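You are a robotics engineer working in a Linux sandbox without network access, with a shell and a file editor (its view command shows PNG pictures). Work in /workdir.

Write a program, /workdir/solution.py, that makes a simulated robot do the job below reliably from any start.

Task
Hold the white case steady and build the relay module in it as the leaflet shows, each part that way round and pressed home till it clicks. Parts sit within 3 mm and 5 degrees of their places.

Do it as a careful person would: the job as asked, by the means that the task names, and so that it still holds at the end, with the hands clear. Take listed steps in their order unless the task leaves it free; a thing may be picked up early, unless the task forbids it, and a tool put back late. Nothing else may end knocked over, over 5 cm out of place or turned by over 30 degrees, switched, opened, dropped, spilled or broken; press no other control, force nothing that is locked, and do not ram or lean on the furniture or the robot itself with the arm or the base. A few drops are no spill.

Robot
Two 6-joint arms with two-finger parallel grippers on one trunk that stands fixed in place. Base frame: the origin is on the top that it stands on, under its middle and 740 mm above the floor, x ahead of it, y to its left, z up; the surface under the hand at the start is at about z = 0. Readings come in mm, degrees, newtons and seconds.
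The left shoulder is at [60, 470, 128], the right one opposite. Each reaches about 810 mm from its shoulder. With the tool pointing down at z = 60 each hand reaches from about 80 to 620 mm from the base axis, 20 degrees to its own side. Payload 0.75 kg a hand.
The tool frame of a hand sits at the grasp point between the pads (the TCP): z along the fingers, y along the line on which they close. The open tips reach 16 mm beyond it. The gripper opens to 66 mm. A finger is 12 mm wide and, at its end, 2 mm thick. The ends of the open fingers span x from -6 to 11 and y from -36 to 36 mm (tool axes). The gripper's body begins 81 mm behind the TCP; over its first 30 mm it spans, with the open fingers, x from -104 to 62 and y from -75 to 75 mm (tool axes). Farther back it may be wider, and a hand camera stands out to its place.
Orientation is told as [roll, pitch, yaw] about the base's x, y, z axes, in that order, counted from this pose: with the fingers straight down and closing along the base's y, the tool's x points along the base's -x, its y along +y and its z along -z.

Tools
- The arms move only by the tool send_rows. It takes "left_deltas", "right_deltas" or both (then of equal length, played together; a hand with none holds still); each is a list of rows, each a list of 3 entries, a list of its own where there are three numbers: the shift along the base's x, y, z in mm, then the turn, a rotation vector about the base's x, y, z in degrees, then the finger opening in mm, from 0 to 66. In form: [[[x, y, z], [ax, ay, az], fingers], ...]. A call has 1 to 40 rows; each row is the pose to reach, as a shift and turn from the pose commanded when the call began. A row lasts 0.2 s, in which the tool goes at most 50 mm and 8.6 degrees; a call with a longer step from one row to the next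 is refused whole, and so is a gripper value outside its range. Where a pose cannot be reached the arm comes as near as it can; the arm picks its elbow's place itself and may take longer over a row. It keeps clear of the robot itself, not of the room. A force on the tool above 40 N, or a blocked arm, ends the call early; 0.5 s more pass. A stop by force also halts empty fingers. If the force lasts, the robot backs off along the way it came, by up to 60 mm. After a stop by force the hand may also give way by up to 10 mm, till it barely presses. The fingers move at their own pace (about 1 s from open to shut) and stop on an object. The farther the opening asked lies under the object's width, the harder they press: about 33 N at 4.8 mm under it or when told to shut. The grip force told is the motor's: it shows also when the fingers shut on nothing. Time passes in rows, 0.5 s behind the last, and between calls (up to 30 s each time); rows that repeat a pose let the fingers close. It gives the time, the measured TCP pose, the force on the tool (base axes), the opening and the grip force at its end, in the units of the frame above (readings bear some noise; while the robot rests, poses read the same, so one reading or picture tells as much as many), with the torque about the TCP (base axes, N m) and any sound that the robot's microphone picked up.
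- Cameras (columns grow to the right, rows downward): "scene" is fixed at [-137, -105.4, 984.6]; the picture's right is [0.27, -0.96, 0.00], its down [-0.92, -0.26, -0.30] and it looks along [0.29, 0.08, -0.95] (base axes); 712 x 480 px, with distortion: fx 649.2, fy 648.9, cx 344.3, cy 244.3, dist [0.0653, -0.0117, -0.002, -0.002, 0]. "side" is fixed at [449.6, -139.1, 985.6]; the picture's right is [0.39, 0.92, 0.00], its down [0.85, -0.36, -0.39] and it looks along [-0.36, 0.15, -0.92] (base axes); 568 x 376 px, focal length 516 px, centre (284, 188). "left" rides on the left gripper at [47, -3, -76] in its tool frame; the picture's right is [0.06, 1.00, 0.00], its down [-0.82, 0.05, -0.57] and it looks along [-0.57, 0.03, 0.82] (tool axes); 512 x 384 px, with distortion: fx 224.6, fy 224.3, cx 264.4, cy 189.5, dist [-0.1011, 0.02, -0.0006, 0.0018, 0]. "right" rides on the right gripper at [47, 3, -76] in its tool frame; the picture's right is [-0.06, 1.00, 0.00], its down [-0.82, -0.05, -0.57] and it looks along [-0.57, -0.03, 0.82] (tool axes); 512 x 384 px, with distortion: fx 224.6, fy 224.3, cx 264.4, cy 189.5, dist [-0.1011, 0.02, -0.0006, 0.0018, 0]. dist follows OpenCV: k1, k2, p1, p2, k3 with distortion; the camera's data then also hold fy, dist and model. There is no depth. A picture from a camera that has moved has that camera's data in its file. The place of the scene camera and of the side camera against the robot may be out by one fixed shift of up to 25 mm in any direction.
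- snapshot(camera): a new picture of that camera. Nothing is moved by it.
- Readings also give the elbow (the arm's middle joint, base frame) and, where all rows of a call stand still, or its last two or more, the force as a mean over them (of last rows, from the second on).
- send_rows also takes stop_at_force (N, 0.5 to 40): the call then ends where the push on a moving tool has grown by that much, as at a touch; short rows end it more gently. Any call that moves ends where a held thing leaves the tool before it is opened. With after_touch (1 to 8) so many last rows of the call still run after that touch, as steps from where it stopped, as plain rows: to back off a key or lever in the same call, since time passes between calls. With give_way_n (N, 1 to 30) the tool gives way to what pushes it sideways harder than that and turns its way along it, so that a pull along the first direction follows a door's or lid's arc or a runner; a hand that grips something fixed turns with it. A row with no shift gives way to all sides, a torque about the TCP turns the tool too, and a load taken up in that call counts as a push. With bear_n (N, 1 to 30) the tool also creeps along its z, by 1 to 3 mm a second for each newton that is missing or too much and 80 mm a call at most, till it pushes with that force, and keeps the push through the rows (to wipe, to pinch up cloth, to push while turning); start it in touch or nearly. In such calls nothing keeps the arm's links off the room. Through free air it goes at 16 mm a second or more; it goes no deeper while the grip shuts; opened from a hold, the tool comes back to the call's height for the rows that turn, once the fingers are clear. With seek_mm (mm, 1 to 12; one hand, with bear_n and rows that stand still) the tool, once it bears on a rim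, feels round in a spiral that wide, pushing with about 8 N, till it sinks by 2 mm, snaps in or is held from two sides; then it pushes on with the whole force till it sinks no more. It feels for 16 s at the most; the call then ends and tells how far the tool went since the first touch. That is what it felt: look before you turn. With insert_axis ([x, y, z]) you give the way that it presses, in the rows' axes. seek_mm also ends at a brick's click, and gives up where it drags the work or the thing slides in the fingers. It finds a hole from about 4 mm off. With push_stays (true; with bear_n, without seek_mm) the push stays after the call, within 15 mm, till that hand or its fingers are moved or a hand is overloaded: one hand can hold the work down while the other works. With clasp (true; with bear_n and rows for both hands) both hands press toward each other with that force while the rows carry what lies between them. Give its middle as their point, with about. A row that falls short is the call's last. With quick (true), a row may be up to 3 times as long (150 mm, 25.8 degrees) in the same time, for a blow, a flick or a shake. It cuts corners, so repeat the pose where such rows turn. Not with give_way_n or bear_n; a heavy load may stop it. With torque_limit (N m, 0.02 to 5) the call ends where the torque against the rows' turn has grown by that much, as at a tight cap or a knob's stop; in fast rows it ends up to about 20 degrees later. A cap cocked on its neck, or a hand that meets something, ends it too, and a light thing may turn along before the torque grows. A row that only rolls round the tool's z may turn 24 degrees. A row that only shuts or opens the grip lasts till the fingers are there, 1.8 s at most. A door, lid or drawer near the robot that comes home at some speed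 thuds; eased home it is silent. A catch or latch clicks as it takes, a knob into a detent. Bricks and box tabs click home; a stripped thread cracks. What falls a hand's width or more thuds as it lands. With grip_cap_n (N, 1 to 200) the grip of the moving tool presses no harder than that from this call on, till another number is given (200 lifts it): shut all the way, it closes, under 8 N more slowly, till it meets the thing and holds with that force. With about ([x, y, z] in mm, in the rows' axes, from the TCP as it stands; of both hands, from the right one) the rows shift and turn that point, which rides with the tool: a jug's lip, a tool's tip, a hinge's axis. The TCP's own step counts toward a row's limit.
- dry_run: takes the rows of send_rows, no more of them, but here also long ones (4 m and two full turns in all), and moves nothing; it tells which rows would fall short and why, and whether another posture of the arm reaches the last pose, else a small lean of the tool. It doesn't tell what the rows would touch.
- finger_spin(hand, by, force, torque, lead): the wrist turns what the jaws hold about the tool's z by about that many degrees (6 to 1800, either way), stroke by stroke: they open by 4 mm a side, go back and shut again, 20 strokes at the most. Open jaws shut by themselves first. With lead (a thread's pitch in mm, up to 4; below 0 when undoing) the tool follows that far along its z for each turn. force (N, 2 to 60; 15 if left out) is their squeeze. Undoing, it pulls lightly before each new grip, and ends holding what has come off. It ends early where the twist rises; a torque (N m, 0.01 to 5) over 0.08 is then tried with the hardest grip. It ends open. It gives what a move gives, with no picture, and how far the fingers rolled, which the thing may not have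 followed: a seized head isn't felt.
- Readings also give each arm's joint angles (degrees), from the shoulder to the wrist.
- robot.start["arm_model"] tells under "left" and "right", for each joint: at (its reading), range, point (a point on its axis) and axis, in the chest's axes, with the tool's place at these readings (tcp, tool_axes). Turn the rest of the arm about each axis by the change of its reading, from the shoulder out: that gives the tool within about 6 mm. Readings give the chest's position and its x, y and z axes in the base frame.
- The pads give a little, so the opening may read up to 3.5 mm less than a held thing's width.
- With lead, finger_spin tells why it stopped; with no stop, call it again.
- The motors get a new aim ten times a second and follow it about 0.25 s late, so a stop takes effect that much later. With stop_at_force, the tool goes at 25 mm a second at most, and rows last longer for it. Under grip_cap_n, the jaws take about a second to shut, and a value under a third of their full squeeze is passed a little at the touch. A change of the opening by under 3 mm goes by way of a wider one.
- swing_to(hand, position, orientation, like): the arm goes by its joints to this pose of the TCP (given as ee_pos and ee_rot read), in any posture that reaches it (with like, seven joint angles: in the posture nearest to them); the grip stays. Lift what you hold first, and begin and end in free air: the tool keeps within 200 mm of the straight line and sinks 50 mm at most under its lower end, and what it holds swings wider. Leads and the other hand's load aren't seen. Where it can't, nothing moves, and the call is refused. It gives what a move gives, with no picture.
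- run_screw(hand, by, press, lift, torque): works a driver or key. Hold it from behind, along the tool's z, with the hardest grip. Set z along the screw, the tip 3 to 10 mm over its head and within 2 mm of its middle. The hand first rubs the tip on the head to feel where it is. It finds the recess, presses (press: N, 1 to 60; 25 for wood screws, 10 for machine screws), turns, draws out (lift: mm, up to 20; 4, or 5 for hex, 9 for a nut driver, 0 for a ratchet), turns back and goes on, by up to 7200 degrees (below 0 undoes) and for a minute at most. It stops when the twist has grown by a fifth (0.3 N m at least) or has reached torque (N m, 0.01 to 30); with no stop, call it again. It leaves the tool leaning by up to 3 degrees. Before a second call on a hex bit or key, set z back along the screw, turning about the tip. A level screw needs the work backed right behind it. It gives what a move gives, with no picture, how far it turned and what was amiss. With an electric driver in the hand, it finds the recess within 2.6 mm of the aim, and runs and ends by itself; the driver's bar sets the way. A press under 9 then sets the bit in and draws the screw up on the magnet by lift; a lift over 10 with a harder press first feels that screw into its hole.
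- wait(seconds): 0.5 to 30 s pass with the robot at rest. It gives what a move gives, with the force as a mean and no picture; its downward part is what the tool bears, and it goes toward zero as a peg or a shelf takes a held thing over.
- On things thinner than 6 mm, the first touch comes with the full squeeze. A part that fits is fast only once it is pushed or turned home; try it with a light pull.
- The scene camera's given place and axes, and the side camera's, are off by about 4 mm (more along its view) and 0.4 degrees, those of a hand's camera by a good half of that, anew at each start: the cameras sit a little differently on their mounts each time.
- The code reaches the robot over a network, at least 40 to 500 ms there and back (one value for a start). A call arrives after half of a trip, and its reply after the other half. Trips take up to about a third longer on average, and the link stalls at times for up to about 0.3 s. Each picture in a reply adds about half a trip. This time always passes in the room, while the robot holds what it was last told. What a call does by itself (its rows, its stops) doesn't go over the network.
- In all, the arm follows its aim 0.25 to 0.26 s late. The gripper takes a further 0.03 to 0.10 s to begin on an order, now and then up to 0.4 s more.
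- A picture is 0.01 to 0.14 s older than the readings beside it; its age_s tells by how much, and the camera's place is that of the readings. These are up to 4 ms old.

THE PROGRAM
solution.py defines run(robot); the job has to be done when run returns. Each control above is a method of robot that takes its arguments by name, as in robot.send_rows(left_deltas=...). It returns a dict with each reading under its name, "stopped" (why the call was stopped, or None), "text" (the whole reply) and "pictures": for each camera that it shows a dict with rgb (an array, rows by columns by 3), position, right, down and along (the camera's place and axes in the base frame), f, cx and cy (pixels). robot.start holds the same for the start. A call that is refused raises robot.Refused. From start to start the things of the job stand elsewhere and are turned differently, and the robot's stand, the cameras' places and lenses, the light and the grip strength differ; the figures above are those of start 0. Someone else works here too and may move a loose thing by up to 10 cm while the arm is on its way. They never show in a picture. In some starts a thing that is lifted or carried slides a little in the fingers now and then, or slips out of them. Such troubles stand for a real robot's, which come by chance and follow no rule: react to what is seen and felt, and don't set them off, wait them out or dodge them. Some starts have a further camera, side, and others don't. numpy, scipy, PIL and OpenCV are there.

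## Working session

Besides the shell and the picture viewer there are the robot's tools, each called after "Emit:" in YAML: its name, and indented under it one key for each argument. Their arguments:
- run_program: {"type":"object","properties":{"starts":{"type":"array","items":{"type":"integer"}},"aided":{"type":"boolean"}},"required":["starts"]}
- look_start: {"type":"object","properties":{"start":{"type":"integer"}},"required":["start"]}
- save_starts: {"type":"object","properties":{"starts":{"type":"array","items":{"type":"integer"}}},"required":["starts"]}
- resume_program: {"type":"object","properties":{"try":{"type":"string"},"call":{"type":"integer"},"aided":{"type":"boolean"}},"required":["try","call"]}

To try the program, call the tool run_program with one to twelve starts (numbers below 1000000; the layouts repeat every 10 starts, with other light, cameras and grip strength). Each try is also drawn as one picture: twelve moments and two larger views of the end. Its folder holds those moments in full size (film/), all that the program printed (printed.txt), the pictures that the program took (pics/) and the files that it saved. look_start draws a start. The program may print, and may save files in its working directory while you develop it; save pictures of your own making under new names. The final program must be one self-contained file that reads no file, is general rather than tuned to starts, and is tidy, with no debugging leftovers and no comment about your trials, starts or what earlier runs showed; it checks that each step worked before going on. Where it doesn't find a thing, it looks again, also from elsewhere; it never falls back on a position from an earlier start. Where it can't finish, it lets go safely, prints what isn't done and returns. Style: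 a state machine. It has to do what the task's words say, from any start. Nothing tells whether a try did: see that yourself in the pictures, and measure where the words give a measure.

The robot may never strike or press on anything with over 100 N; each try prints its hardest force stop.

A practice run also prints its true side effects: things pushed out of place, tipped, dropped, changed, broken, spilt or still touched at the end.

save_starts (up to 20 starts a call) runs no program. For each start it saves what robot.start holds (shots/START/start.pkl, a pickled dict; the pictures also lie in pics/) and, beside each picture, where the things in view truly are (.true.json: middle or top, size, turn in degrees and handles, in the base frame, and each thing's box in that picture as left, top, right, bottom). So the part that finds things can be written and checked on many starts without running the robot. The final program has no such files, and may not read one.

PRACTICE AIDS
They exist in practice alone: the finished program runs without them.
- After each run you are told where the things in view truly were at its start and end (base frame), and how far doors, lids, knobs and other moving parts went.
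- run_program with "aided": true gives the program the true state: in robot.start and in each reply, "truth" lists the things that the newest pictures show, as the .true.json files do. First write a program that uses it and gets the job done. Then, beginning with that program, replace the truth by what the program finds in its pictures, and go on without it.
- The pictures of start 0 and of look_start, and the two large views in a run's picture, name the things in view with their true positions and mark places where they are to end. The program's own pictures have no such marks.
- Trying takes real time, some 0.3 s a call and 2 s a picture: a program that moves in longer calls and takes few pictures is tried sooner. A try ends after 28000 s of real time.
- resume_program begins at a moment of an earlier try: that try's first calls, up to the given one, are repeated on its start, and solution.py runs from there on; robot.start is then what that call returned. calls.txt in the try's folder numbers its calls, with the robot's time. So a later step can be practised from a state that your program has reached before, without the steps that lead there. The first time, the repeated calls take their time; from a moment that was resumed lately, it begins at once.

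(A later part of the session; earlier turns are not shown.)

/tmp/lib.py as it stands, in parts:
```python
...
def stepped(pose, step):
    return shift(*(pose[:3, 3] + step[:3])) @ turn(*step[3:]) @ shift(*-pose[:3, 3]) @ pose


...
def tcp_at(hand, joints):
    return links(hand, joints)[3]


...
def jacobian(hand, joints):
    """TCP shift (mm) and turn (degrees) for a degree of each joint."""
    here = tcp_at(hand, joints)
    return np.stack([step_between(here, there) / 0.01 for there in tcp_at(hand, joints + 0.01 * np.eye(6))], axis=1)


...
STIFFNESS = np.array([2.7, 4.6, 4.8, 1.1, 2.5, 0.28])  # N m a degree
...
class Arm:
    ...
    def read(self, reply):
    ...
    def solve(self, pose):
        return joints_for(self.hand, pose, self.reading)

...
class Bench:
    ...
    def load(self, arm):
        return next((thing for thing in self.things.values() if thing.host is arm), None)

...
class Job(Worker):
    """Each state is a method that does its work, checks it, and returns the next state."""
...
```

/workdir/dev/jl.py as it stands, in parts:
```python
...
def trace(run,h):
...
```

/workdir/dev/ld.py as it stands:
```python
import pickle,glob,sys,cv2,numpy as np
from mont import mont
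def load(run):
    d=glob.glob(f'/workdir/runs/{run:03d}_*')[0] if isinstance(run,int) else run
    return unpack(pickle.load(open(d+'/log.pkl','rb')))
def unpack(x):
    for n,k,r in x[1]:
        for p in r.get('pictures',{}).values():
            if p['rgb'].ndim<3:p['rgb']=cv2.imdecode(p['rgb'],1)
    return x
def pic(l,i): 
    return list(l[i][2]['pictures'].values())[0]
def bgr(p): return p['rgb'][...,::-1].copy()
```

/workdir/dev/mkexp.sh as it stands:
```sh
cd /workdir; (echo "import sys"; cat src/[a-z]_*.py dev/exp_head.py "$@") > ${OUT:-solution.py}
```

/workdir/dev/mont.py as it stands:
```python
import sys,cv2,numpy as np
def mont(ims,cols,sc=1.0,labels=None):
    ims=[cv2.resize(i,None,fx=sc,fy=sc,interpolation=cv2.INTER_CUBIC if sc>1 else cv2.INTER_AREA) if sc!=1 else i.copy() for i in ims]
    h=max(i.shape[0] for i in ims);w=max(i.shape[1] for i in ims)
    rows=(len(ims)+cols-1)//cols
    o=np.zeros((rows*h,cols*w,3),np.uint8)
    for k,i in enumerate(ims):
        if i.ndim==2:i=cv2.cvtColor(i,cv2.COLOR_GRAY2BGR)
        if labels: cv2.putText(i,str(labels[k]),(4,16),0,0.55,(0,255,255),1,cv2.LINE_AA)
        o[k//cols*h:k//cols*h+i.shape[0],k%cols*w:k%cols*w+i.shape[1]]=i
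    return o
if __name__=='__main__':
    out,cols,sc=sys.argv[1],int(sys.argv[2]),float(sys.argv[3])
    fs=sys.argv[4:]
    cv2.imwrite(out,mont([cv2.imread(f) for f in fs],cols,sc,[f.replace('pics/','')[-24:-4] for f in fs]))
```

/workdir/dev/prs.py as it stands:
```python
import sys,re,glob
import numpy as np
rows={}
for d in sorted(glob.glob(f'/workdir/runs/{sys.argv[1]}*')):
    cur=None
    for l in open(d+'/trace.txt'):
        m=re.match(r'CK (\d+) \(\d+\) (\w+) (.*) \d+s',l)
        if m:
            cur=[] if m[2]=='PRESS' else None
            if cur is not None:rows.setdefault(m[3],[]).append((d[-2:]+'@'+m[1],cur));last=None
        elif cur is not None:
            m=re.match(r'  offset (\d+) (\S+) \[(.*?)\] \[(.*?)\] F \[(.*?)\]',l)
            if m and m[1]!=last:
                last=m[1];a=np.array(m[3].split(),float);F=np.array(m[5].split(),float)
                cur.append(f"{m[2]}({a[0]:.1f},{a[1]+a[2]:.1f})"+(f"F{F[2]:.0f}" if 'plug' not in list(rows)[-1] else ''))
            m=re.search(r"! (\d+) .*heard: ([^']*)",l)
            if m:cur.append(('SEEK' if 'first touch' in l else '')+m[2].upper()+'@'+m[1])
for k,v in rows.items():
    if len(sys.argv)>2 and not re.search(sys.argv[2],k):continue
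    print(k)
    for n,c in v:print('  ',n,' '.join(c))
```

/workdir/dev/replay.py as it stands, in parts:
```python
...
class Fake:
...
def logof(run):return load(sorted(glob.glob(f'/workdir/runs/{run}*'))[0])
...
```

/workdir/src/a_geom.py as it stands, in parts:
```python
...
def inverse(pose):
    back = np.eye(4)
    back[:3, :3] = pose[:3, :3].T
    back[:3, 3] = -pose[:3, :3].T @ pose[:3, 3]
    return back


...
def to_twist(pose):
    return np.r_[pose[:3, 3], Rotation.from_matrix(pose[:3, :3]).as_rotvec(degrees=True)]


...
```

View /workdir/v/a.png

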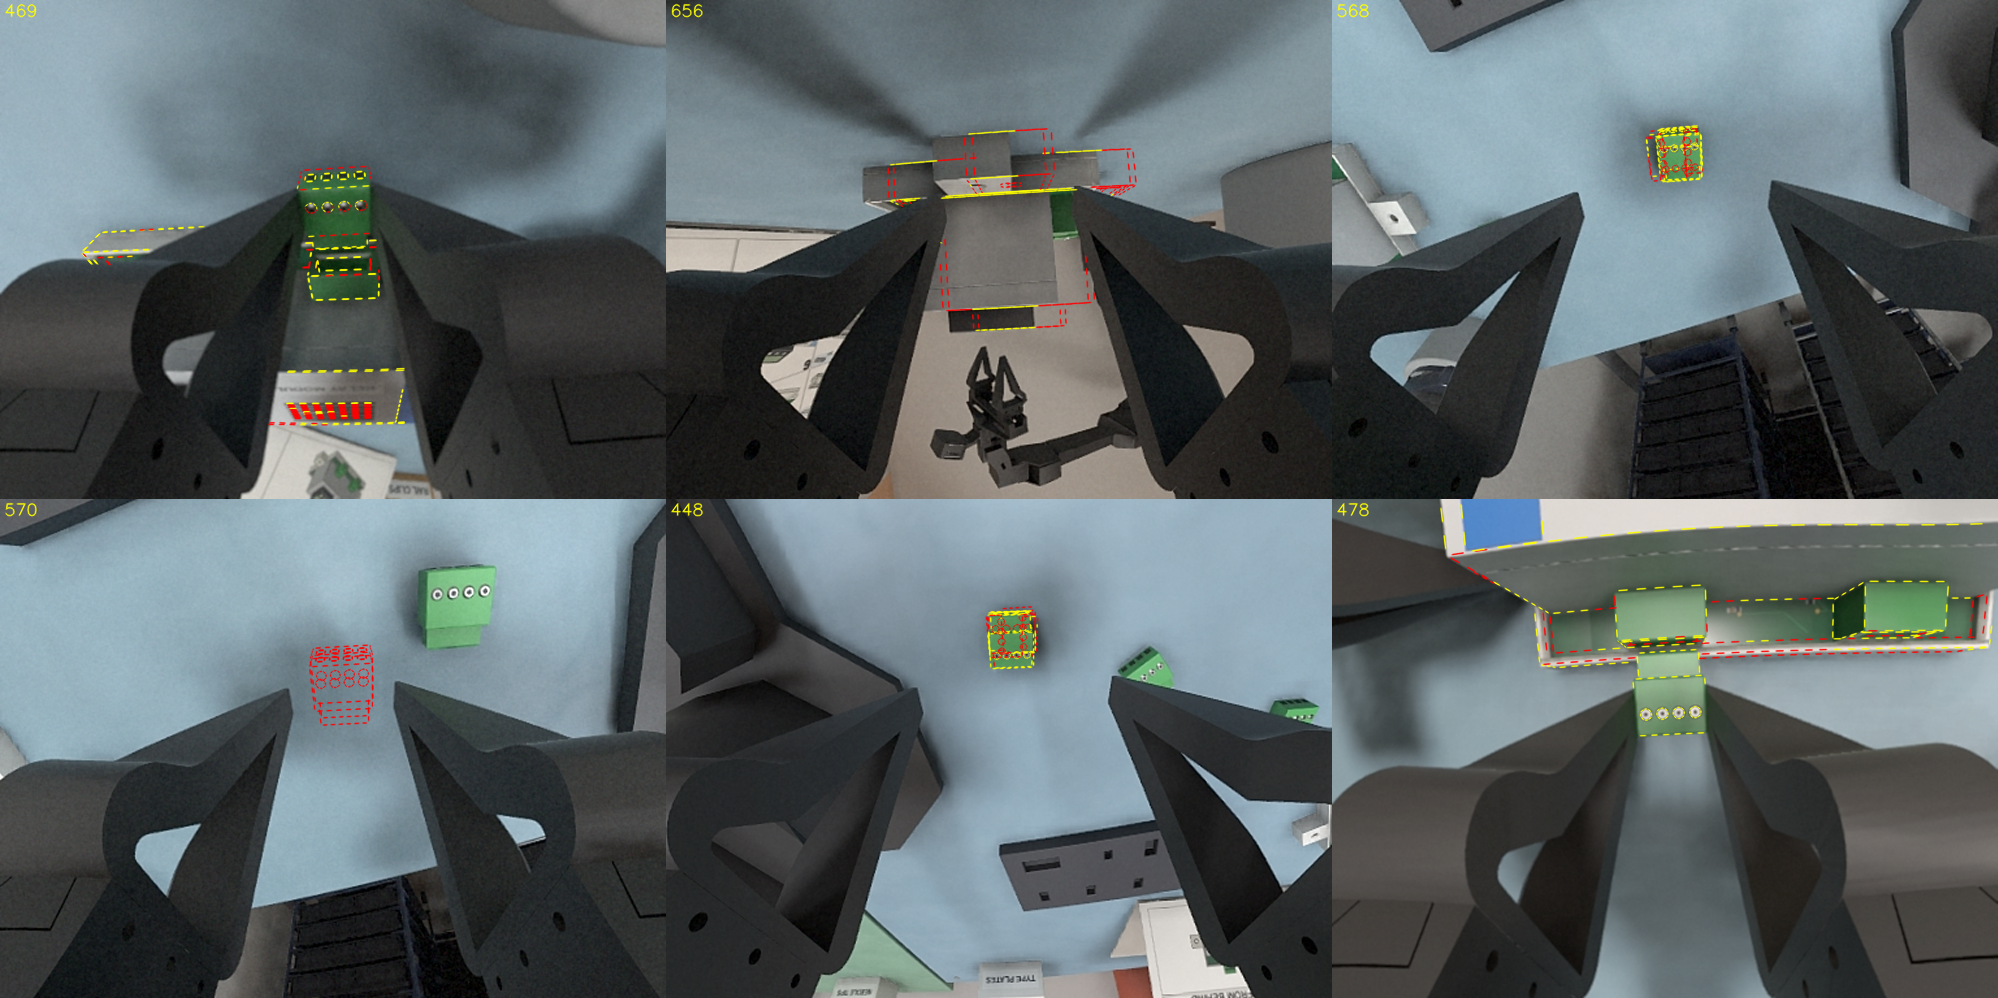

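```bash
cd /workdir; sed -n 40,110p runs/040_start54/trace.txt | cut -c1-130 | grep -v "q 0.[01]"; grep -n "plug 4\| chart" runs/040_start56/trace.txt | head -8 | cut -c1-400; grep "q 0.[4-9].*plug\|plug.*q 0.[4-9]" runs/040_start56/trace.txt | head -30 | grep "\-12[0-9]\."
```

```text
   rate 16 side hood q 0.31 sup 0.58 at [-5. 39.  1.] 113 tilt 2.5
   rate 16 side hood q 0.29 sup 0.60 at [-4. 38. -4.] -67 tilt 1.8
FIND: no free way for the left arm
CK 20 (20) RECOVER board 70s
CK 25 (25) CHOOSE board 75s
CK 25 (25) FIND board 75s
   rate 29 scene hood q 0.33 sup 0.45 at [86. -8.  3.] -41 tilt 5.6
   rate 29 scene hood q 0.22 sup 0.31 at [207. 280.   9.] 55 tilt 5.5
   rate 29 scene hood q 0.23 sup 0.35 at [209. 281.   9.] -125 tilt 1.2
   rate 29 side hood q 0.20 sup 0.48 at [ 19. -17.  -2.] -68 tilt 6.5
   rate 29 side hood q 0.31 sup 0.50 at [-41.  56. -16.] -82 tilt 2.3
   rate 29 side hood q 0.29 sup 0.49 at [-41.  55.  -9.] 99 tilt 2.5
   rate 33 left hood q 0.23 sup 0.33 at [-133. -100.    7.] -89 tilt 0.8
   rate 33 left hood q 0.20 sup 0.32 at [-11. -55.  -7.] -75 tilt 2.3
   rate 33 left hood q 0.20 sup 0.35 at [ 10. -17.   2.] -52 tilt 4.1
   rate 33 left hood q 0.20 sup 0.35 at [ 10. -13.   9.] 127 tilt 3.9
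   rate 39 left hood q 0.77 sup 0.93 at [205. 317.  -5.] -108 tilt 1.1
   rate 39 left hood q 0.59 sup 0.74 at [144. 285.   0.] -18 tilt 1.1
   rate 39 scene plug 1 q 0.45 sup 0.52 at [  13. -159.   -1.] -161 tilt 0.6
   rate 39 scene plug 1 q 0.37 sup 0.45 at [  11. -157.    2.] -72 tilt 1.1
   rate 39 scene plug 1 q 0.39 sup 0.50 at [  13. -160.   -1.] 20 tilt 0.5
   rate 39 scene plug 1 q 0.36 sup 0.47 at [  13. -160.   -2.] 109 tilt 0.6
   rate 39 scene plug 1 q 0.40 sup 0.47 at [ -43. -239.   -1.] -94 tilt 0.9
   rate 39 scene plug 1 q 0.52 sup 0.61 at [ -44. -237.   -2.] -4 tilt 1.7
   rate 39 scene plug 1 q 0.63 sup 0.72 at [ -44. -238.   -2.] 85 tilt 0.8
   rate 39 scene plug 1 q 0.52 sup 0.59 at [ -43. -240.   -2.] 176 tilt 0.7
   rate 39 scene plug 1 q 0.45 sup 0.52 at [-20. -92.  -1.] -27 tilt 0.4
   rate 39 scene plug 1 q 0.57 sup 0.66 at [-20. -92.  -2.] 62 tilt 0.7
   rate 39 scene plug 1 q 0.58 sup 0.68 at [-20. -93.  -2.] 153 tilt 0.3
   rate 39 scene plug 1 q 0.66 sup 0.72 at [-19. -93.  -1.] -117 tilt 0.3
   rate 39 scene plug 1 q 0.46 sup 0.54 at [  14. -157.   -1.] 8 tilt 0.6
   rate 39 scene plug 1 q 0.47 sup 0.55 at [  12. -156.   -3.] 97 tilt 0.8
   rate 39 scene plug 1 q 0.55 sup 0.64 at [  14. -158.   -2.] -172 tilt 0.3
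   rate 39 scene plug 1 q 0.39 sup 0.46 at [  13. -157.    0.] -82 tilt 1.0
   rate 39 scene plug 1 q 0.38 sup 0.49 at [   1. -227.   -1.] 44 tilt 0.6
   rate 39 scene plug 1 q 0.55 sup 0.66 at [   3. -231.   -1.] 133 tilt 1.4
   rate 39 scene plug 1 q 0.49 sup 0.62 at [   5. -234.    0.] -138 tilt 1.2
   rate 39 scene plug 1 q 0.42 sup 0.49 at [   4. -231.    1.] -47 tilt 2.0
   rate 39 scene plug 1 q 0.45 sup 0.59 at [-25. -94.  -1.] 134 tilt 0.8
   rate 39 scene plug 1 q 0.51 sup 0.62 at [-25. -94.   1.] -136 tilt 0.9
133: chart [-0.4  0.1  0.2 -1.   3.1 -1.3  0.2  0.3  0.1  0.9 -1.  -2.3] [-7.9  3.5 -4.7] [('tray', 239, -234, -88), ('case', 184, 30, -66), ('board', -21, 226, -109), ('hood', 190, 259, -120), ('leaflet', 442, -8, -97), ('plug 1', -44, -246, 82), ('plug 2', 6, -301, 83), ('plug 3', 41, -227, -56), ('plug 4', 85, -127, 8)]
585:  plan 1 take 16 plug 4 y-90p-6 hold 8 y180p-50 x (89.3, 0)
643:  plan 3 take 12 plug 4 y90p-0 hold 13 y0p-54 x (-89.3, 0)
648: chart [-1.3  0.1  0.3 -0.1  3.3 -2.3  0.3  0.3  0.1  0.9 -1.1 -2.4] [-8.4  2.5 -4.1] [('tray', 236, -235, -88), ('case', 182, -6, -85), ('leaflet', 441, -7, -96), ('plug 4', 84, -126, 8)]
651:  plan 9 take 11 plug 4 y90p-24 hold 16 y0p-50 x (-89.3, 0)
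656:   rate 650 right plug 4 q 0.28 sup 0.38 at [  87. -129.    5.] 8 tilt 1.7
657:   rate 650 right plug 4 q 0.36 sup 0.42 at [  88. -127.    2.] 95 tilt 0.8
658:   rate 650 right plug 4 q 0.30 sup 0.40 at [  83. -122.   -5.] -176 tilt 2.5
   rate 20 scene plug 1 q 0.63 sup 0.76 at [  80. -128.   -0.] 2 tilt 0.4
   rate 20 scene plug 1 q 0.62 sup 0.71 at [  81. -129.    0.] 91 tilt 0.3
   rate 20 scene plug 1 q 0.44 sup 0.57 at [  81. -129.   -1.] -178 tilt 0.4
   rate 20 scene plug 1 q 0.75 sup 0.84 at [  82. -129.    1.] -89 tilt 0.3
   rate 20 side plug 1 q 0.68 sup 0.86 at [  80. -127.    2.] -67 tilt 0.4
```

```bash
cd /workdir/dev; cat leads.py | cut -c1-250; python3 prs.py 040 "plug" | cut -c1-200
```

```text
exec(open('replay.py').read())
def table(run,ck,a,b,hand='right'):
    s,l=logof(run)
    global REC
    if ck:job,_=at(run,0,ck)
    else:job=Job(Fake(s))
    arm=job.arms[hand];aim=arm.aim;np.set_printoptions(precision=2,suppress=True,linewidth=200,floatmode='fixed',sign='+');print('droop',arm.droop)
    for i,(n,k,r) in enumerate(l[:b]):
        q0,p0=arm.reading.copy(),arm.read_pose
        if 'left_ee_pos' in r:arm.read(r)
        if n=='swing_to' and k['hand']==hand:aim=tcp_at(hand,np.delete(k['like'],2))
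        elif n=='send_rows' and hand+'_deltas' in k:
            x=k[hand+'_deltas'][-1];aim=stepped(aim,np.r_[x[0],x[1]])
            if 'is now the measured' in r['text']:aim=arm.read_pose
        elif norm(arm.reading-q0)<.05:continue
        if i>=a-1:
            qa=arm.solve(aim)
            print(i+1,n[:4],len(k.get(hand+'_deltas',[])),'moved',arm.reading-q0,'lead',qa-arm.reading,'dp',step_between(p0,arm.read_pose)[:3].round(1),arm.force.round(0))
    print(arm.reading,arm.band())
table(sys.argv[1],(sys.argv[2],int(sys.argv[3])) if sys.argv[2]!='-' else None,int(sys.argv[4]),int(sys.argv[5]),*sys.argv[6:])
front left plug
   50@440 11.3(-0.6,-0.3) 8.7(-1.3,-0.7) 8.3(-0.9,-0.7) 7.8(-0.5,-0.7) SNAP@447 2.3(-0.2,-0.4)
   51@460 11.3(0.2,-0.3) 7.7(1.8,-0.7) 6.8(1.5,-0.5) 6.5(1.1,-0.7) 5.6(0.5,-0.8) SNAP@469 0.1(0.2,-1.1)
   52@428 10.8(-0.2,0.2) 10.2(-0.2,-2.7) 10.1(-0.4,-2.9) 10.1(-0.5,-3.0) 10.1(-0.7,-3.2) 10.4(-0.8,-3.4) 10.6(-1.0,-3.7)
   52@507 11.3(-0.5,-0.5) 9.0(-0.9,0.2) 8.4(-0.8,0.2) 6.5(-0.4,0.2) SNAP@514 2.6(0.2,0.4)
   53@410 10.4(-0.3,0.5) 8.3(0.6,1.6) 7.7(0.3,1.5) 7.1(-0.2,1.4) SNAP@417 1.4(-0.6,1.2)
   53@445 1.4(-0.4,-0.1) 1.8(-0.3,0.4) 1.8(-0.3,0.3) 1.8(-0.3,0.2) 1.6(-0.2,0.2) 1.4(-0.1,0.2) 1.2(-0.0,0.0)
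   54@429 10.8(0.2,-0.5) 8.3(-1.0,-0.3) 8.1(-0.8,-0.2) 8.0(-0.7,-0.1) 7.6(-0.3,0.2) SNAP@438 1.9(-0.2,0.2)
   55@522 11.3(0.2,-0.8) 8.7(0.2,-0.8) 6.7(0.2,-0.8) 5.2(0.0,-0.8) SNAP@529 0.5(-0.3,-1.0)
   56@401 10.6(0.0,-0.8) 9.0(1.0,-0.9) 7.4(0.3,-1.0) 5.6(0.4,-0.9) SNAP@408 2.3(0.4,-0.8)
   57@455 11.4(-0.2,-0.3) 8.1(0.1,-0.3) 6.9(0.0,-0.4) 5.2(-0.2,-0.6) SNAP@462 0.9(-0.2,-0.6)
   58@423 10.9(-0.4,0.0) 9.4(-0.5,0.2) 7.7(-0.3,0.0) 5.6(-0.3,0.1) SNAP@430 1.8(-0.0,0.0)
   58@478 0.8(-0.4,-0.5) 1.3(-0.1,0.7) 1.2(-0.2,0.6) 1.1(-0.3,0.6) 1.0(-0.4,0.5) 1.0(-0.4,0.5) 0.9(-0.5,0.5)
   59@469 11.3(-0.8,0.0) 8.3(0.4,0.4) 6.8(0.3,0.4) 6.6(0.1,0.3) SNAP@476 0.8(-0.5,0.1)
front right plug
   50@516 10.5(0.4,0.4) 8.1(-0.9,-0.1) 7.5(-0.6,-0.1) 6.9(-0.1,-0.1) SNAP@523 1.4(0.5,-0.5)
   51@561 11.1(-0.3,-0.7) 7.1(0.1,-1.9) 5.2(0.2,-2.0) 3.8(0.2,-1.9) SNAP@568 -0.1(0.1,-1.9)
   52@611 11.0(0.1,-0.4) 8.3(-0.9,-0.1) 7.0(-0.5,0.1) 6.5(-0.0,0.1) SNAP@618 0.5(0.2,-0.2)
   53@644 10.8(0.0,0.0) 7.2(-0.6,0.1) 6.9(-0.3,-0.1) 4.6(-0.4,-1.1) SNAP@651 0.3(-0.9,-1.3)
   54@505 11.3(-0.0,-0.6) 8.7(-0.8,-3.6) 8.6(-0.9,-3.7) 8.5(-0.8,-3.2) 8.6(-0.9,-3.4) 8.8(-0.2,-3.6) 8.5(0.3,-3.4)
   54@544 10.5(-0.2,-0.5) 8.2(-0.2,-0.8) 6.4(-0.1,-0.8) 4.6(-0.1,-0.9) SNAP@551 0.4(-0.2,-1.0)
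   55@584 11.3(0.1,-0.2) 6.4(0.2,-2.1) 5.9(0.4,-2.2) 6.0(0.3,-2.0) 3.1(-0.7,-1.9) SNAP@593 0.1(-0.7,-2.1)
   56@532 10.6(0.2,-0.7) 7.4(0.4,-0.6) 6.4(0.4,-0.6) 4.5(0.5,-0.7) SNAP@539 0.4(0.5,-0.8)
   57@554 10.2(0.1,-0.5) 7.6(0.4,-0.7) 6.3(0.5,-0.7) 4.9(0.2,-0.6) SNAP@561 0.6(0.0,-0.6)
   58@584 10.6(0.6,0.3) 7.1(1.3,-0.1) 6.2(1.5,-1.3) 5.8(1.1,-1.6) 5.2(0.6,-2.2) 4.9(0.3,-2.3) 4.6(-0.0,-2.3) SNAP@597
   59@544 11.9(0.0,-1.0) 6.6(-0.3,-1.7) 4.2(0.0,-1.7) 3.7(-0.2,-1.7) SNAP@551 -0.2(-0.7,-1.8)
back right plug
   50@602 11.6(0.2,-0.7) 6.9(-0.1,-0.9) 5.7(-0.1,-0.9) 4.0(0.1,-1.0) SNAP@609 -0.5(-0.1,-1.0)
   51@669 10.2(0.2,-0.7) 7.9(-1.5,-3.6) 7.9(-1.9,-3.1) 7.9(-1.7,-3.0) 7.9(-1.6,-2.9) 7.9(-1.0,-2.9) 8.1(0.1,-3.0)
   51@723 11.5(0.2,-0.7) 7.6(0.1,-0.2) 5.7(0.6,0.0) 4.0(0.6,0.1) SNAP@730 -0.3(0.6,0.0)
   52@683 11.5(0.4,-0.3) 8.0(0.8,2.3) 8.0(0.7,2.6) 7.9(0.9,2.8) 7.9(1.1,2.8) 7.9(1.4,2.9) 8.0(1.5,2.8)
   52@720 10.6(0.1,-0.3) 6.9(-0.9,-0.3) 6.7(-1.3,-0.2) 6.2(-0.4,-0.6) SNAP@727 0.1(0.2,-0.8)
   53@714 11.6(0.5,-0.2) 6.7(-1.5,-1.6) 5.3(-1.1,-1.5) 4.6(0.2,-1.1) SNAP@721 -0.9(-0.1,-1.5)
   54@606 10.5(-0.2,-0.9) 8.0(-0.7,-1.5) 5.9(-0.9,-1.4) 3.2(0.6,-1.6) SNAP@613 -0.5(0.6,-1.5)
   55@655 11.2(0.2,-0.4) 6.8(-0.5,2.4) 6.3(-0.2,3.1) 6.4(-0.3,3.3) 6.3(0.1,3.5) 6.2(-0.3,3.5) 6.5(-0.1,3.5)
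   55@700 11.2(0.3,-0.7) 6.3(-1.0,-1.6) 4.3(0.0,-1.7) 2.8(-0.4,-1.8) SNAP@707 -1.0(0.5,-1.8)
   56@602 11.6(-0.2,-0.7) 7.5(0.6,0.7) 5.4(-0.2,-0.5) 3.8(-0.3,-0.5) SNAP@609 -0.2(-0.2,-0.8)
   57@643 10.7(-0.5,0.0) 7.0(-0.6,-2.6) 5.6(-0.4,-2.5) 4.4(0.3,-2.4) SNAP@650 0.7(0.1,-2.3)
   58@704 12.2(0.0,-0.1) 7.6(-0.1,-2.5) 6.1(0.2,-1.8) 4.6(0.0,-1.7) SNAP@711 0.6(0.5,-1.8)
   59@678 10.7(0.3,-0.6) 7.7(-1.1,-1.4) 7.2(-0.7,-1.4) 6.7(-0.2,-1.4) 3.2(0.7,-1.7) SNAP@687 1.0(0.6,-1.8)
back left plug
   50@655 11.1(-0.3,-0.9) 7.9(0.5,-1.6) 6.8(0.6,-1.7) 5.0(0.3,-1.7) SNAP@662 1.2(0.1,-1.5)
   51@785 11.9(-0.4,-0.7) 7.1(1.1,-0.9) 6.3(0.5,-0.8) 5.9(0.1,-1.0) SNAP@792 -0.2(-0.8,-1.1)
   52@767 10.5(0.4,-0.6) 8.4(1.4,-1.9) 7.5(1.2,-1.9) 4.9(0.6,-1.9) SNAP@774 0.9(0.1,-1.8)
   54@655 10.6(0.2,-0.6) 8.3(1.3,-1.5) 6.6(0.2,-1.3) 4.9(0.0,-1.4) SNAP@662 1.0(-0.2,-1.3)
   55@743 11.5(-0.2,-0.3) 8.6(-0.5,0.2) 6.7(-0.1,0.1) 6.5(-0.2,0.2) 6.2(-0.1,0.0) 3.2(-0.1,0.1) SNAP@754 0.4(-0.2,0.0)
   56@692 10.7(0.4,0.2) 7.5(0.8,0.3) 6.3(0.5,0.4) 4.4(0.1,0.7) SNAP@699 0.2(-0.1,1.0)
   57@702 11.5(0.1,-0.1) 7.4(2.1,-3.1) 7.4(2.0,-3.5)
   57@735 11.4(-0.2,-0.6) 6.7(-1.4,-0.6) 5.7(-1.1,-0.7) 5.4(-0.9,-0.7) SNAP@742 -0.4(-0.6,-1.1)
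   58@785 10.9(-0.1,-0.4) 8.5(0.3,-1.2) 6.6(0.1,-1.0) 5.1(0.2,-1.1) 4.4(-0.1,-1.1) SNAP@794 1.1(-0.1,-0.8)
   59@730 11.1(0.5,-0.6) 7.8(0.1,-0.7) 5.4(-0.3,-0.8) 4.3(-0.2,-0.9) SNAP@737 0.1(-0.4,-0.9)
```

```bash
cd /workdir/dev; OUT=/tmp/lib.py sh mkexp.sh; for x in "52 421 431 right" "54 498 507 left" "51 662 671 left" "52 676 685 left" "55 466 483 right"; do set -- $x; echo "== $x"; timeout 100 python3 leads.py 040_start$1 - 0 $2 $3 $4 | grep -v "^droop" | cut -c1-190; done
```

```text
== 52 421 431 right
422 send 3 moved [-0.61 +0.04 -0.08 +0.09 -0.47 -1.12] lead [-0.16 -0.27 -0.78 -0.07 -0.13 +0.09] dp [+5.00 +1.60 +0.20] [ -1.00 -10.00  -0.00]
423 send 2 moved [-0.02 +0.31 -0.76 +0.03 +0.83 +0.01] lead [+0.10 -0.37 -0.57 -0.10 -0.10 +0.08] dp [+0.30 +0.80 +0.90] [ +0.00 -12.00  +0.00]
425 send 2 moved [+0.03 +0.05 -0.01 -0.03 -0.12 +0.08] lead [+0.08 -0.41 +0.21 -0.06 +0.02 -0.00] dp [-0.20 +0.40 -0.40] [-0.00 +7.00 +9.00]
426 send 3 moved [+0.00 -0.06 +0.08 -0.01 +0.02 -0.10] lead [-0.06 -1.40 +0.31 -0.05 +0.00 +0.10] dp [+0.00 -0.40 +0.10] [ -1.00 +11.00  +3.00]
427 send 2 moved [+0.00 -0.02 +0.04 +0.03 +0.00 -0.00] lead [-0.04 -0.76 +0.37 -0.08 +0.00 +0.10] dp [-0.10 -0.20 -0.10] [+0.00 +5.00 +7.00]
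429 send 5 moved [-0.36 +0.55 -0.48 +0.77 +0.27 -0.47] lead [-0.43 -0.31 -0.74 -0.46 -0.11 +0.09] dp [+0.90 +0.60 -2.70] [ -4.00 -13.00  +2.00]
431 send 4 moved [-0.04 +0.08 -0.10 +0.03 +0.02 -0.02] lead [-0.93 -0.81 -0.20 -1.40 -0.74 +0.28] dp [+0.30 +0.30 -0.20] [ -7.00 -11.00  +1.00]
[+87.22 +30.87 +83.05  -6.70 +60.59 +58.61] [+0.12 +0.99 +0.34 +0.12 +0.12 +0.10]
== 54 498 507 left
499 send 40 moved [ +22.47  +28.51  -50.29  -38.21  +45.49 -191.62] lead [+0.17 -0.32 -0.80 -0.29 +0.12 -0.35] dp [-62.00 -76.50 +18.60] [ -0.00 +16.00  -5.00]
500 send 7 moved [ +1.29  +6.13  +4.07  -2.83  -7.93 -12.01] lead [-0.16 -0.17 -0.17 -0.24 +0.02 +0.18] dp [ -2.30 -12.70 -74.30] [-1.00 -2.00 +2.00]
502 send 6 moved [-0.03 +2.09 +3.83 -0.25 -5.47 +2.31] lead [-0.19 -0.24 +0.01 -0.18 +0.09 +0.13] dp [ +0.30  +0.50 -39.10] [-0.00 -4.00 +4.00]
504 send 4 moved [-0.63 -0.02 +0.27 -0.02 +0.19 +0.02] lead [-0.19 -2.26 +0.09 -0.17 -0.10 +0.11] dp [+5.80 +2.50 -1.00] [-0.00 -8.00 -1.00]
506 send 5 moved [-0.26 -0.30 +1.20 -0.32 -1.15 -0.42] lead [-0.42 -2.78 +0.27 -0.45 -0.03 -0.13] dp [+3.20 +1.40 -3.10] [ -2.00 -16.00  -2.00]
[+90.14 +42.37 +64.38 -19.71 +79.35 -67.41] [+0.12 +1.07 +0.34 +0.12 +0.12 +0.10]
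== 51 662 671 left
662 send 5 moved [+0.02 -0.10 +1.59 +0.02 -0.49 -0.00] lead [+0.11 -0.31 -0.90 +0.07 +0.46 +0.08] dp [-2.30 +4.20 -6.70] [+3.00 -8.00 +2.00]
663 send 3 moved [+0.01 +0.22 -1.18 -0.01 +0.40 +0.07] lead [+0.01 -0.43 -1.14 +0.07 +0.05 +0.01] dp [+1.30 -2.90 +3.60] [ -7.00 +12.00  +1.00]
665 send 3 moved [-0.04 +0.02 -0.47 +0.03 +0.06 -0.08] lead [+0.03 -2.25 -0.13 +0.04 -0.01 +0.09] dp [+1.00 -1.40 +2.10] [+2.00 -6.00 -1.00]
666 send 3 moved [-0.01 -0.07 +1.08 -0.01 -0.15 -0.01] lead [+0.15 -1.94 -0.11 +0.05 +0.14 +0.10] dp [-1.60 +3.50 -4.50] [ +6.00 -13.00  +1.00]
667 send 3 moved [+0.04 +0.02 -0.50 +0.06 +0.12 +0.18] lead [+0.15 -2.28 -0.78 -0.00 +0.02 -0.08] dp [+0.20 -1.70 +2.20] [-1.00 +4.00 -3.00]
670 send 5 moved [+0.24 -0.98 +2.27 -0.30 -1.56 +0.13] lead [+0.48 -2.68 -0.37 -0.06 +0.33 +0.45] dp [-2.30 +2.00 -2.40] [+10.00 -19.00  -0.00]
[+64.21 +49.53 +50.36 +11.26 +88.73 +56.62] [+0.12 +1.11 +0.34 +0.12 +0.12 +0.10]
== 52 676 685 left
677 send 4 moved [+0.27 -0.06 +0.90 +0.23 -0.81 -0.47] lead [+0.08 -3.07 +0.46 +0.29 -0.40 -0.14] dp [-3.40 +0.00 -3.80] [+4.00 -8.00 -3.00]
678 send 2 moved [-0.02 -0.56 +0.21 +0.09 -0.16 -0.09] lead [-0.03 -2.97 +0.32 +0.20 -0.24 -0.06] dp [+0.20 -0.40 +4.20] [+6.00 -9.00 -3.00]
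680 send 4 moved [+0.06 -0.04 +0.62 -0.02 -0.23 -0.03] lead [+0.08 -1.16 -0.05 +0.23 -0.02 -0.03] dp [-1.40 +1.80 -2.80] [+4.00 -6.00 +1.00]
681 send 3 moved [+0.02 -0.07 -0.41 -0.01 +0.03 +0.11] lead [+0.08 -1.98 -0.64 +0.24 -0.05 -0.14] dp [+0.80 -1.80 +2.70] [-2.00 +5.00 -4.00]
682 send 3 moved [+0.02 -0.01 +0.04 +0.01 -0.04 +0.00] lead [-0.04 -1.04 +0.06 +0.22 -0.00 -0.14] dp [-0.20 -0.10 -0.10] [+3.00 -7.00 +2.00]
684 send 10 moved [+0.30 -0.44 +0.46 +0.22 -0.28 +0.41] lead [+0.27 -2.60 -0.09 +0.73 +0.12 +0.08] dp [-3.40 -0.90 +1.90] [ +8.00 -11.00  -2.00]
[ +61.98  +39.70  +67.23  +16.03  +73.43 -109.67] [+0.12 +1.05 +0.34 +0.12 +0.12 +0.10]
== 55 466 483 right
467 send 3 moved [+0.22 -1.18 +3.65 -0.06 -1.85 +0.20] lead [+0.23 -2.69 -0.79 +0.01 +0.13 -0.04] dp [-1.50 -4.40 -6.50] [ +0.00 +21.00  -2.00]
468 send 4 moved [+0.00 +1.09 -3.39 +0.11 +1.32 -0.08] lead [+0.00 -0.96 +0.36 -0.10 -0.29 +0.04] dp [-0.80 +5.70 +5.70] [-0.00 -5.00 +1.00]
469 send 3 moved [+0.02 -0.26 +2.02 -0.10 -0.80 -0.09] lead [-0.11 -3.56 +0.83 -0.01 -0.39 +0.13] dp [+0.40 -3.90 -7.10] [ -1.00 +14.00  -2.00]
471 send 2 moved [+0.00 -0.78 +0.01 +0.07 -0.12 +0.37] lead [-0.13 -3.11 +0.02 -0.08 -0.27 +0.30] dp [-0.30 +1.70 +7.30] [ -0.00 +13.00  -1.00]
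472 send 5 moved [-0.09 -0.17 +1.68 +0.06 -0.78 +0.51] lead [-0.09 -0.29 -1.26 -0.14 +0.51 -0.21] dp [+0.90 -3.20 -6.60] [-1.00 +4.00 +2.00]
473 send 2 moved [-0.01 +0.85 -3.10 -0.04 +1.69 -0.07] lead [+0.12 -0.34 -1.02 -0.10 +0.23 -0.14] dp [-0.20 +3.90 +7.20] [ +1.00 -20.00  -1.00]
475 send 3 moved [+0.04 -0.20 +1.84 -0.53 -0.95 +0.09] lead [+0.27 -2.65 -0.79 -0.28 +0.20 -0.22] dp [+1.50 -2.80 -6.40] [ +0.00 +19.00  -3.00]
476 send 2 moved [+0.12 -0.30 -0.62 -0.01 -0.04 -0.20] lead [+0.30 -2.51 -1.05 -0.27 +0.24 -0.02] dp [-1.20 +3.00 +5.70] [-0.00 -3.00 -4.00]
477 send 5 moved [+0.13 +0.46 +0.57 -0.08 +0.10 +0.00] lead [+0.20 -0.57 -0.46 -0.20 +0.14 -0.03] dp [-0.90 -3.00 -6.80] [ +1.00 -15.00  +0.00]
479 send 5 moved [+0.04 +0.00 -1.14 -0.02 +0.16 -0.00] lead [-0.02 -3.14 -0.19 -0.18 -0.02 -0.03] dp [-0.50 +3.50 +5.30] [+0.00 -3.00 -5.00]
480 send 2 moved [-0.04 -0.31 +1.35 +0.02 +0.04 -0.01] lead [-0.06 -3.00 -0.12 -0.20 -0.06 -0.01] dp [+0.50 -4.40 -3.20] [ -2.00 +21.00  -1.00]
481 send 4 moved [-0.01 -0.06 +0.11 -0.00 -0.72 +0.10] lead [-0.10 -0.49 -1.56 -0.20 +0.66 -0.11] dp [+0.10 +2.20 -0.40] [-1.00 -0.00 +0.00]
483 send 2 moved [-0.08 +0.84 -2.77 -0.02 +2.12 -0.28] lead [-0.05 -0.77 -0.19 -0.17 -0.03 +0.17] dp [+0.40 +1.00 +6.00] [ +0.00 -19.00  -1.00]
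[+92.35 +58.94 +34.60 -24.39 +97.79 -71.47] [+0.12 +1.15 +0.34 +0.12 +0.12 +0.10]
```

```bash
cd /workdir/dev; cat > q.py <<'E'
exec(open('replay.py').read())
def table(run,a,b,hand):
    s,l=logof(run);job=Job(Fake(s))
    arm=job.arms[hand];aim=arm.aim;np.set_printoptions(precision=2,suppress=True,linewidth=200,floatmode='fixed',sign='+')
    for i,(n,k,r) in enumerate(l[:b]):
        q0,p0=arm.reading.copy(),arm.read_pose
        if 'left_ee_pos' in r:arm.read(r)
        a0=arm.solve(aim)
        if n=='swing_to' and k['hand']==hand:aim=tcp_at(hand,np.delete(k['like'],2))
        elif n=='send_rows' and hand+'_deltas' in k:
            x=k[hand+'_deltas'][-1];aim=stepped(aim,np.r_[x[0],x[1]])
            if 'is now the measured' in r['text']:aim=arm.read_pose
        else:continue
        if i>=a-1:
            qa=arm.solve(aim);J=jacobian(hand,arm.reading)
            tau=J.T@np.r_[np.degrees(r[hand+'_contact_force'])/1000,r[hand+'_wrist_torque']]
            print(i+1,len(k.get(hand+'_deltas',[])),'cmd',(qa-a0)[[1,2,4]],'moved',(arm.reading-q0)[[1,2,4]],'lead',(qa-arm.reading)[[1,2,4]],'-tau',-tau[[1,2,4]],'/K',(-tau/STIFFNESS)[[1,2,4]],'t',r['t'])
table('040_start55',464,486,'right');table('040_start51',660,672,'left');table('040_start52',674,686,'left')
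E
timeout 200 python3 q.py
```

```text
464 3 cmd [+0.48 +1.04 +0.00] moved [+0.07 +1.36 -0.43] lead [-0.64 -0.34 +0.26] -tau [+2.28 +1.92 +0.85] /K [+0.50 +0.40 +0.34] t 884.3
465 2 cmd [+0.12 -1.10 +0.00] moved [+0.39 -1.54 +0.56] lead [-0.92 +0.10 -0.30] -tau [-2.19 -3.79 -3.37] /K [-0.48 -0.79 -1.35] t 885.7
467 3 cmd [-2.95 +2.77 -1.43] moved [-1.18 +3.65 -1.85] lead [-2.69 -0.79 +0.13] -tau [+0.94 +3.67 +3.87] /K [+0.20 +0.77 +1.55] t 888.2
468 4 cmd [+2.82 -2.24 +0.91] moved [+1.09 -3.39 +1.32] lead [-0.96 +0.36 -0.29] -tau [-0.14 -0.84 -1.00] /K [-0.03 -0.18 -0.40] t 890.0
469 3 cmd [-2.86 +2.49 -0.90] moved [-0.26 +2.02 -0.80] lead [-3.56 +0.83 -0.39] -tau [+0.21 +2.30 +2.80] /K [+0.04 +0.48 +1.12] t 891.6
471 2 cmd [-0.34 -0.81 -0.00] moved [-0.78 +0.01 -0.12] lead [-3.11 +0.02 -0.27] -tau [+0.29 +2.09 +2.42] /K [+0.06 +0.44 +0.97] t 893.9
472 5 cmd [+2.65 +0.40 +0.00] moved [-0.17 +1.68 -0.78] lead [-0.29 -1.26 +0.51] -tau [+1.00 +0.97 +0.46] /K [+0.22 +0.20 +0.18] t 895.9
473 2 cmd [+0.79 -2.85 +1.40] moved [+0.85 -3.10 +1.69] lead [-0.34 -1.02 +0.23] -tau [-2.15 -3.91 -3.52] /K [-0.47 -0.81 -1.41] t 897.4
475 3 cmd [-2.51 +2.07 -0.98] moved [-0.20 +1.84 -0.95] lead [-2.65 -0.79 +0.20] -tau [+0.24 +3.04 +3.65] /K [+0.05 +0.63 +1.46] t 899.9
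476 2 cmd [-0.16 -0.88 -0.00] moved [-0.30 -0.62 -0.04] lead [-2.51 -1.05 +0.24] -tau [-2.12 -1.39 -0.26] /K [-0.46 -0.29 -0.11] t 901.3
477 5 cmd [+2.40 +1.16 +0.00] moved [+0.46 +0.57 +0.10] lead [-0.57 -0.46 +0.14] -tau [-1.17 -2.89 -2.80] /K [-0.25 -0.60 -1.12] t 903.3
479 5 cmd [-2.57 -0.88 -0.00] moved [+0.00 -1.14 +0.16] lead [-3.14 -0.19 -0.02] -tau [-2.81 -1.67 -0.12] /K [-0.61 -0.35 -0.05] t 906.1
480 2 cmd [-0.17 +1.42 +0.00] moved [-0.31 +1.35 +0.04] lead [-3.00 -0.12 -0.06] -tau [+1.36 +3.86 +3.84] /K [+0.30 +0.80 +1.54] t 907.5
481 4 cmd [+2.46 -1.34 -0.00] moved [-0.06 +0.11 -0.72] lead [-0.49 -1.56 +0.66] -tau [-0.10 -0.20 -0.31] /K [-0.02 -0.04 -0.12] t 909.3
483 2 cmd [+0.55 -1.39 +1.43] moved [+0.84 -2.77 +2.12] lead [-0.77 -0.19 -0.03] -tau [-2.20 -3.76 -3.35] /K [-0.48 -0.78 -1.34] t 911.6
484 3 cmd [-2.58 +2.06 -1.18] moved [-0.05 +1.76 -1.01] lead [-3.30 +0.11 -0.20] -tau [-0.32 +2.08 +2.88] /K [-0.07 +0.43 +1.15] t 913.2
485 3 cmd [-0.27 -0.96 +0.00] moved [-0.60 -0.37 -0.29] lead [-2.97 -0.47 +0.08] -tau [-2.55 -1.49 -0.11] /K [-0.55 -0.31 -0.04] t 914.9
661 2 cmd [-0.21 -0.76 +0.00] moved [-0.68 -0.10 -0.31] lead [-2.93 -0.32 -0.03] -tau [+0.55 +3.35 +3.13] /K [+0.12 +0.70 +1.25] t 985.2
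662 5 cmd [+2.52 +1.01 +0.00] moved [-0.10 +1.59 -0.49] lead [-0.31 -0.90 +0.46] -tau [+1.88 +2.43 +1.34] /K [+0.41 +0.51 +0.54] t 987.0
663 3 cmd [+0.10 -1.41 +0.00] moved [+0.22 -1.18 +0.40] lead [-0.43 -1.14 +0.05] -tau [-0.99 -3.32 -3.05] /K [-0.22 -0.69 -1.22] t 988.4
665 3 cmd [-1.80 +0.53 +0.00] moved [+0.02 -0.47 +0.06] lead [-2.25 -0.13 -0.01] -tau [-0.07 +1.16 +1.32] /K [-0.02 +0.24 +0.53] t 990.3
666 3 cmd [+0.24 +1.11 +0.00] moved [-0.07 +1.08 -0.15] lead [-1.94 -0.11 +0.14] -tau [+1.90 +3.60 +2.60] /K [+0.41 +0.75 +1.04] t 991.7
667 3 cmd [-0.32 -1.17 +0.00] moved [+0.02 -0.50 +0.12] lead [-2.28 -0.78 +0.02] -tau [-2.30 -1.99 -0.81] /K [-0.50 -0.41 -0.32] t 993.0
670 5 cmd [-1.38 +2.68 -1.26] moved [-0.98 +2.27 -1.56] lead [-2.68 -0.37 +0.33] -tau [+1.72 +5.02 +4.07] /K [+0.37 +1.05 +1.63] t 995.8
672 4 cmd [+0.25 -0.04 +0.40] moved [-0.08 +0.03 +0.18] lead [-2.34 -0.45 +0.54] -tau [-0.08 +2.52 +2.73] /K [-0.02 +0.53 +1.09] t 997.9
675 6 cmd [+1.09 +5.32 -6.74] moved [+1.23 +4.99 -6.46] lead [-0.53 +0.52 -0.52] -tau [+2.21 +1.74 +0.29] /K [+0.48 +0.36 +0.11] t 1254.0
677 4 cmd [-2.60 +0.84 -0.70] moved [-0.06 +0.90 -0.81] lead [-3.07 +0.46 -0.40] -tau [-0.78 +1.85 +2.05] /K [-0.17 +0.39 +0.82] t 1256.6
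678 2 cmd [-0.46 +0.07 +0.00] moved [-0.56 +0.21 -0.16] lead [-2.97 +0.32 -0.24] -tau [-0.44 +2.29 +2.24] /K [-0.10 +0.48 +0.90] t 1257.9
680 4 cmd [+1.77 +0.25 -0.00] moved [-0.04 +0.62 -0.23] lead [-1.16 -0.05 -0.02] -tau [+0.76 +1.95 +1.16] /K [+0.17 +0.41 +0.46] t 1260.4
681 3 cmd [-0.89 -1.00 +0.00] moved [-0.07 -0.41 +0.03] lead [-1.98 -0.64 -0.05] -tau [-2.41 -2.47 -0.82] /K [-0.52 -0.51 -0.33] t 1262.0
682 3 cmd [+0.93 +0.74 +0.00] moved [-0.01 +0.04 -0.04] lead [-1.04 +0.06 -0.00] -tau [+1.33 +2.30 +1.17] /K [+0.29 +0.48 +0.47] t 1263.5
684 10 cmd [-1.99 +0.31 -0.16] moved [-0.44 +0.46 -0.28] lead [-2.60 -0.09 +0.12] -tau [+0.27 +3.28 +2.71] /K [+0.06 +0.68 +1.08] t 1267.3
686 4 cmd [+0.21 +0.10 +0.10] moved [-0.05 +0.05 -0.02] lead [-2.34 -0.03 +0.24] -tau [-0.92 +0.75 +1.37] /K [-0.20 +0.16 +0.55] t 1269.8
```

```bash
cd /workdir/dev; cat > q.py <<'E'
import pickle,glob,re,numpy as np
exec(open('/workdir/src/a_geom.py').read())
np.set_printoptions(precision=1,suppress=True,linewidth=200)
for d in sorted(glob.glob('/workdir/runs/0[34]*')):
    try:N=pickle.load(open(d+'/notes.pkl','rb'))
    except Exception:continue
    H=[n for n in N if isinstance(n,dict) and n.get('held')];out=[];first={}
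    for i,n in enumerate(H):
        if i+1<len(H) and H[i+1]['call']==n['call']:continue
        e=to_twist(inverse(n['guess'])@n['pose'])
        new=i==0 or H[i-1]['name']!=n['name']
        if (np.abs(e).max()>(2.5 if new else 1.0)) or n['support']<.45:out.append(f"{n['call']+1}{'N' if new else ''} {n['name']} {n['support']:.2f} {e}")
    T=open(d+'/trace.txt').read() if glob.glob(d+'/trace.txt') else ''
    print(d[14:],len({n['name'] for n in H}),'thud' in T,'left the' in T or 'slipped' in T,out[:4])
E
timeout 300 python3 q.py | cut -c1-330
```

```text
030_start22 0 False False []
031_start22 1 False True []
032_start22 1 False False []
033_start22 0 False False []
034_start22 2 False False []
035_start16 2 False True []
035_start22 0 False False []
035_start8 3 False True ['175 plug 2 0.69 [-0.   2.1 -2.1 10.5 -0.   0.1]']
036_start30 12 False False ['161 blue relay 2 0.97 [ 0.2  0.  -4.5 -0.  -0.3  0. ]', '200 orange relay 2 0.97 [-0.5 -0.1 -2.3 -0.1  3.3  0.1]', '512 plug 1 0.31 [-0.  -0.1  0.1 -0.   0.   0. ]']
036_start31 14 True True ['555 plug 1 0.18 [ 0.   0.1 -0.1  0.   0.   0. ]', '776 plug 2 0.91 [-0.   0.1 -4.4  8.8  0.   0. ]', '888 plug 3 0.79 [-0.   0.7  0.2 -1.7  0.  -0. ]', '913 plug 3 0.66 [ 0.  -0.1 -2.   1.4 -0.   0. ]']
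036_start32 14 False False ['189 blue relay 2 0.79 [-0.2  0.  -3.  -0.  -1.1 -0. ]']
036_start33 12 False False ['250 converter 0.66 [ 2.2  0.  -1.6  0.1 -6.3  0. ]', '254 converter 0.81 [ 0.3  0.  -3.1  0.  -3.6  0. ]']
036_start34 13 False False []
036_start35 14 False False ['402 plug 1 0.83 [ 0.  -0.9 -1.1  0.2 -0.  -0.1]', '756 plug 1 0.48 [ 0.1 -1.5 -3.3  4.7 -0.   0. ]', '758 plug 1 0.40 [ 0.   6.1  2.  -3.2  0.  -0.1]', '987 plug 4 0.82 [-0.  -1.7 -1.   2.4  0.   0. ]']
036_start36 11 False False ['245 converter 0.58 [ 4.4  0.  -3.8 -0.  -4.2  0.1]']
036_start37 13 False False ['206 converter 0.60 [ 1.1 -0.   0.9 -0.  -3.  -0.1]', '663 plug 2 0.56 [-0.3  1.2  0.1  7.5  0.1 -0.1]', '665 plug 2 0.58 [-0.3  3.7 -7.1  5.7  0.1 -0. ]', '667 plug 2 0.55 [-0.  -1.8 -1.4  1.1  0.   0. ]']
036_start38 14 False False ['580 plug 1 0.71 [ 0.1  3.2 -0.5  8.5 -0.   0. ]']
036_start39 12 False False ['342 hood 0.86 [ 0.5  0.8  2.9  2.3 -0.6  0.1]', '377 hood 0.92 [ 1.2  0.6  1.8  1.2 -3.3  0.6]', '410 hood 0.88 [ 0.4  0.6  1.5  1.5 -1.9  0.8]', '967 plug 2 0.32 [-0.  -0.8 -2.3  0.9  0.   0.1]']
037_start30 0 False False []
038_start30 0 False False []
039_start40 1 False False []
039_start43 7 False False ['302 plug 4 0.39 [ 1.2 -0.1 -4.4 -0.2 -1.1 -0.1]', '304 plug 4 0.42 [ 1.   0.1 -5.8 -0.6 -3.2 -0.2]', '333 plug 4 0.75 [ 0.  -1.5 -0.7  0.6  0.   0. ]']
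039_start46 4 False False []
040_start50 14 False False []
040_start51 14 False False ['652 plug 4 0.86 [-0.   0.8 -1.  -0.  -0.  -0. ]']
040_start52 14 False False ['106 orange relay 1 0.87 [ 1.5 -0.  -1.9  0.  -4.7  0. ]', '248 fuse 0.87 [ 0.1  0.  -3.9  0.  -1.4 -0. ]', '277 radio 0.87 [ -0.7   0.1 -10.1  -0.1   1.9  -0.1]', '317N hood 0.95 [-0.1  0.  -2.6  0.  -0.  -0.1]']
040_start53 13 False False ['211 converter 0.67 [ 0.7 -0.  -1.7  0.  -0.3  0. ]']
040_start54 14 False False ['185 orange relay 2 0.76 [-0.4  0.  -3.2  0.  -1.  -0. ]']
040_start55 14 False False ['661 plug 3 0.66 [-0.   2.2  0.3  9.3 -0.  -0. ]']
040_start56 14 False False []
040_start57 14 False False ['518 plug 3 0.52 [-0.8 -0.   0.7  0.4 -1.8  0.1]', '546 plug 3 0.81 [-0.  -0.9 -1.1 -0.2 -0.   0. ]']
040_start58 14 False False ['183 orange relay 2 0.84 [ 0.1 -0.  -2.1  0.1 -0.5  0.1]']
040_start59 14 False False []
```

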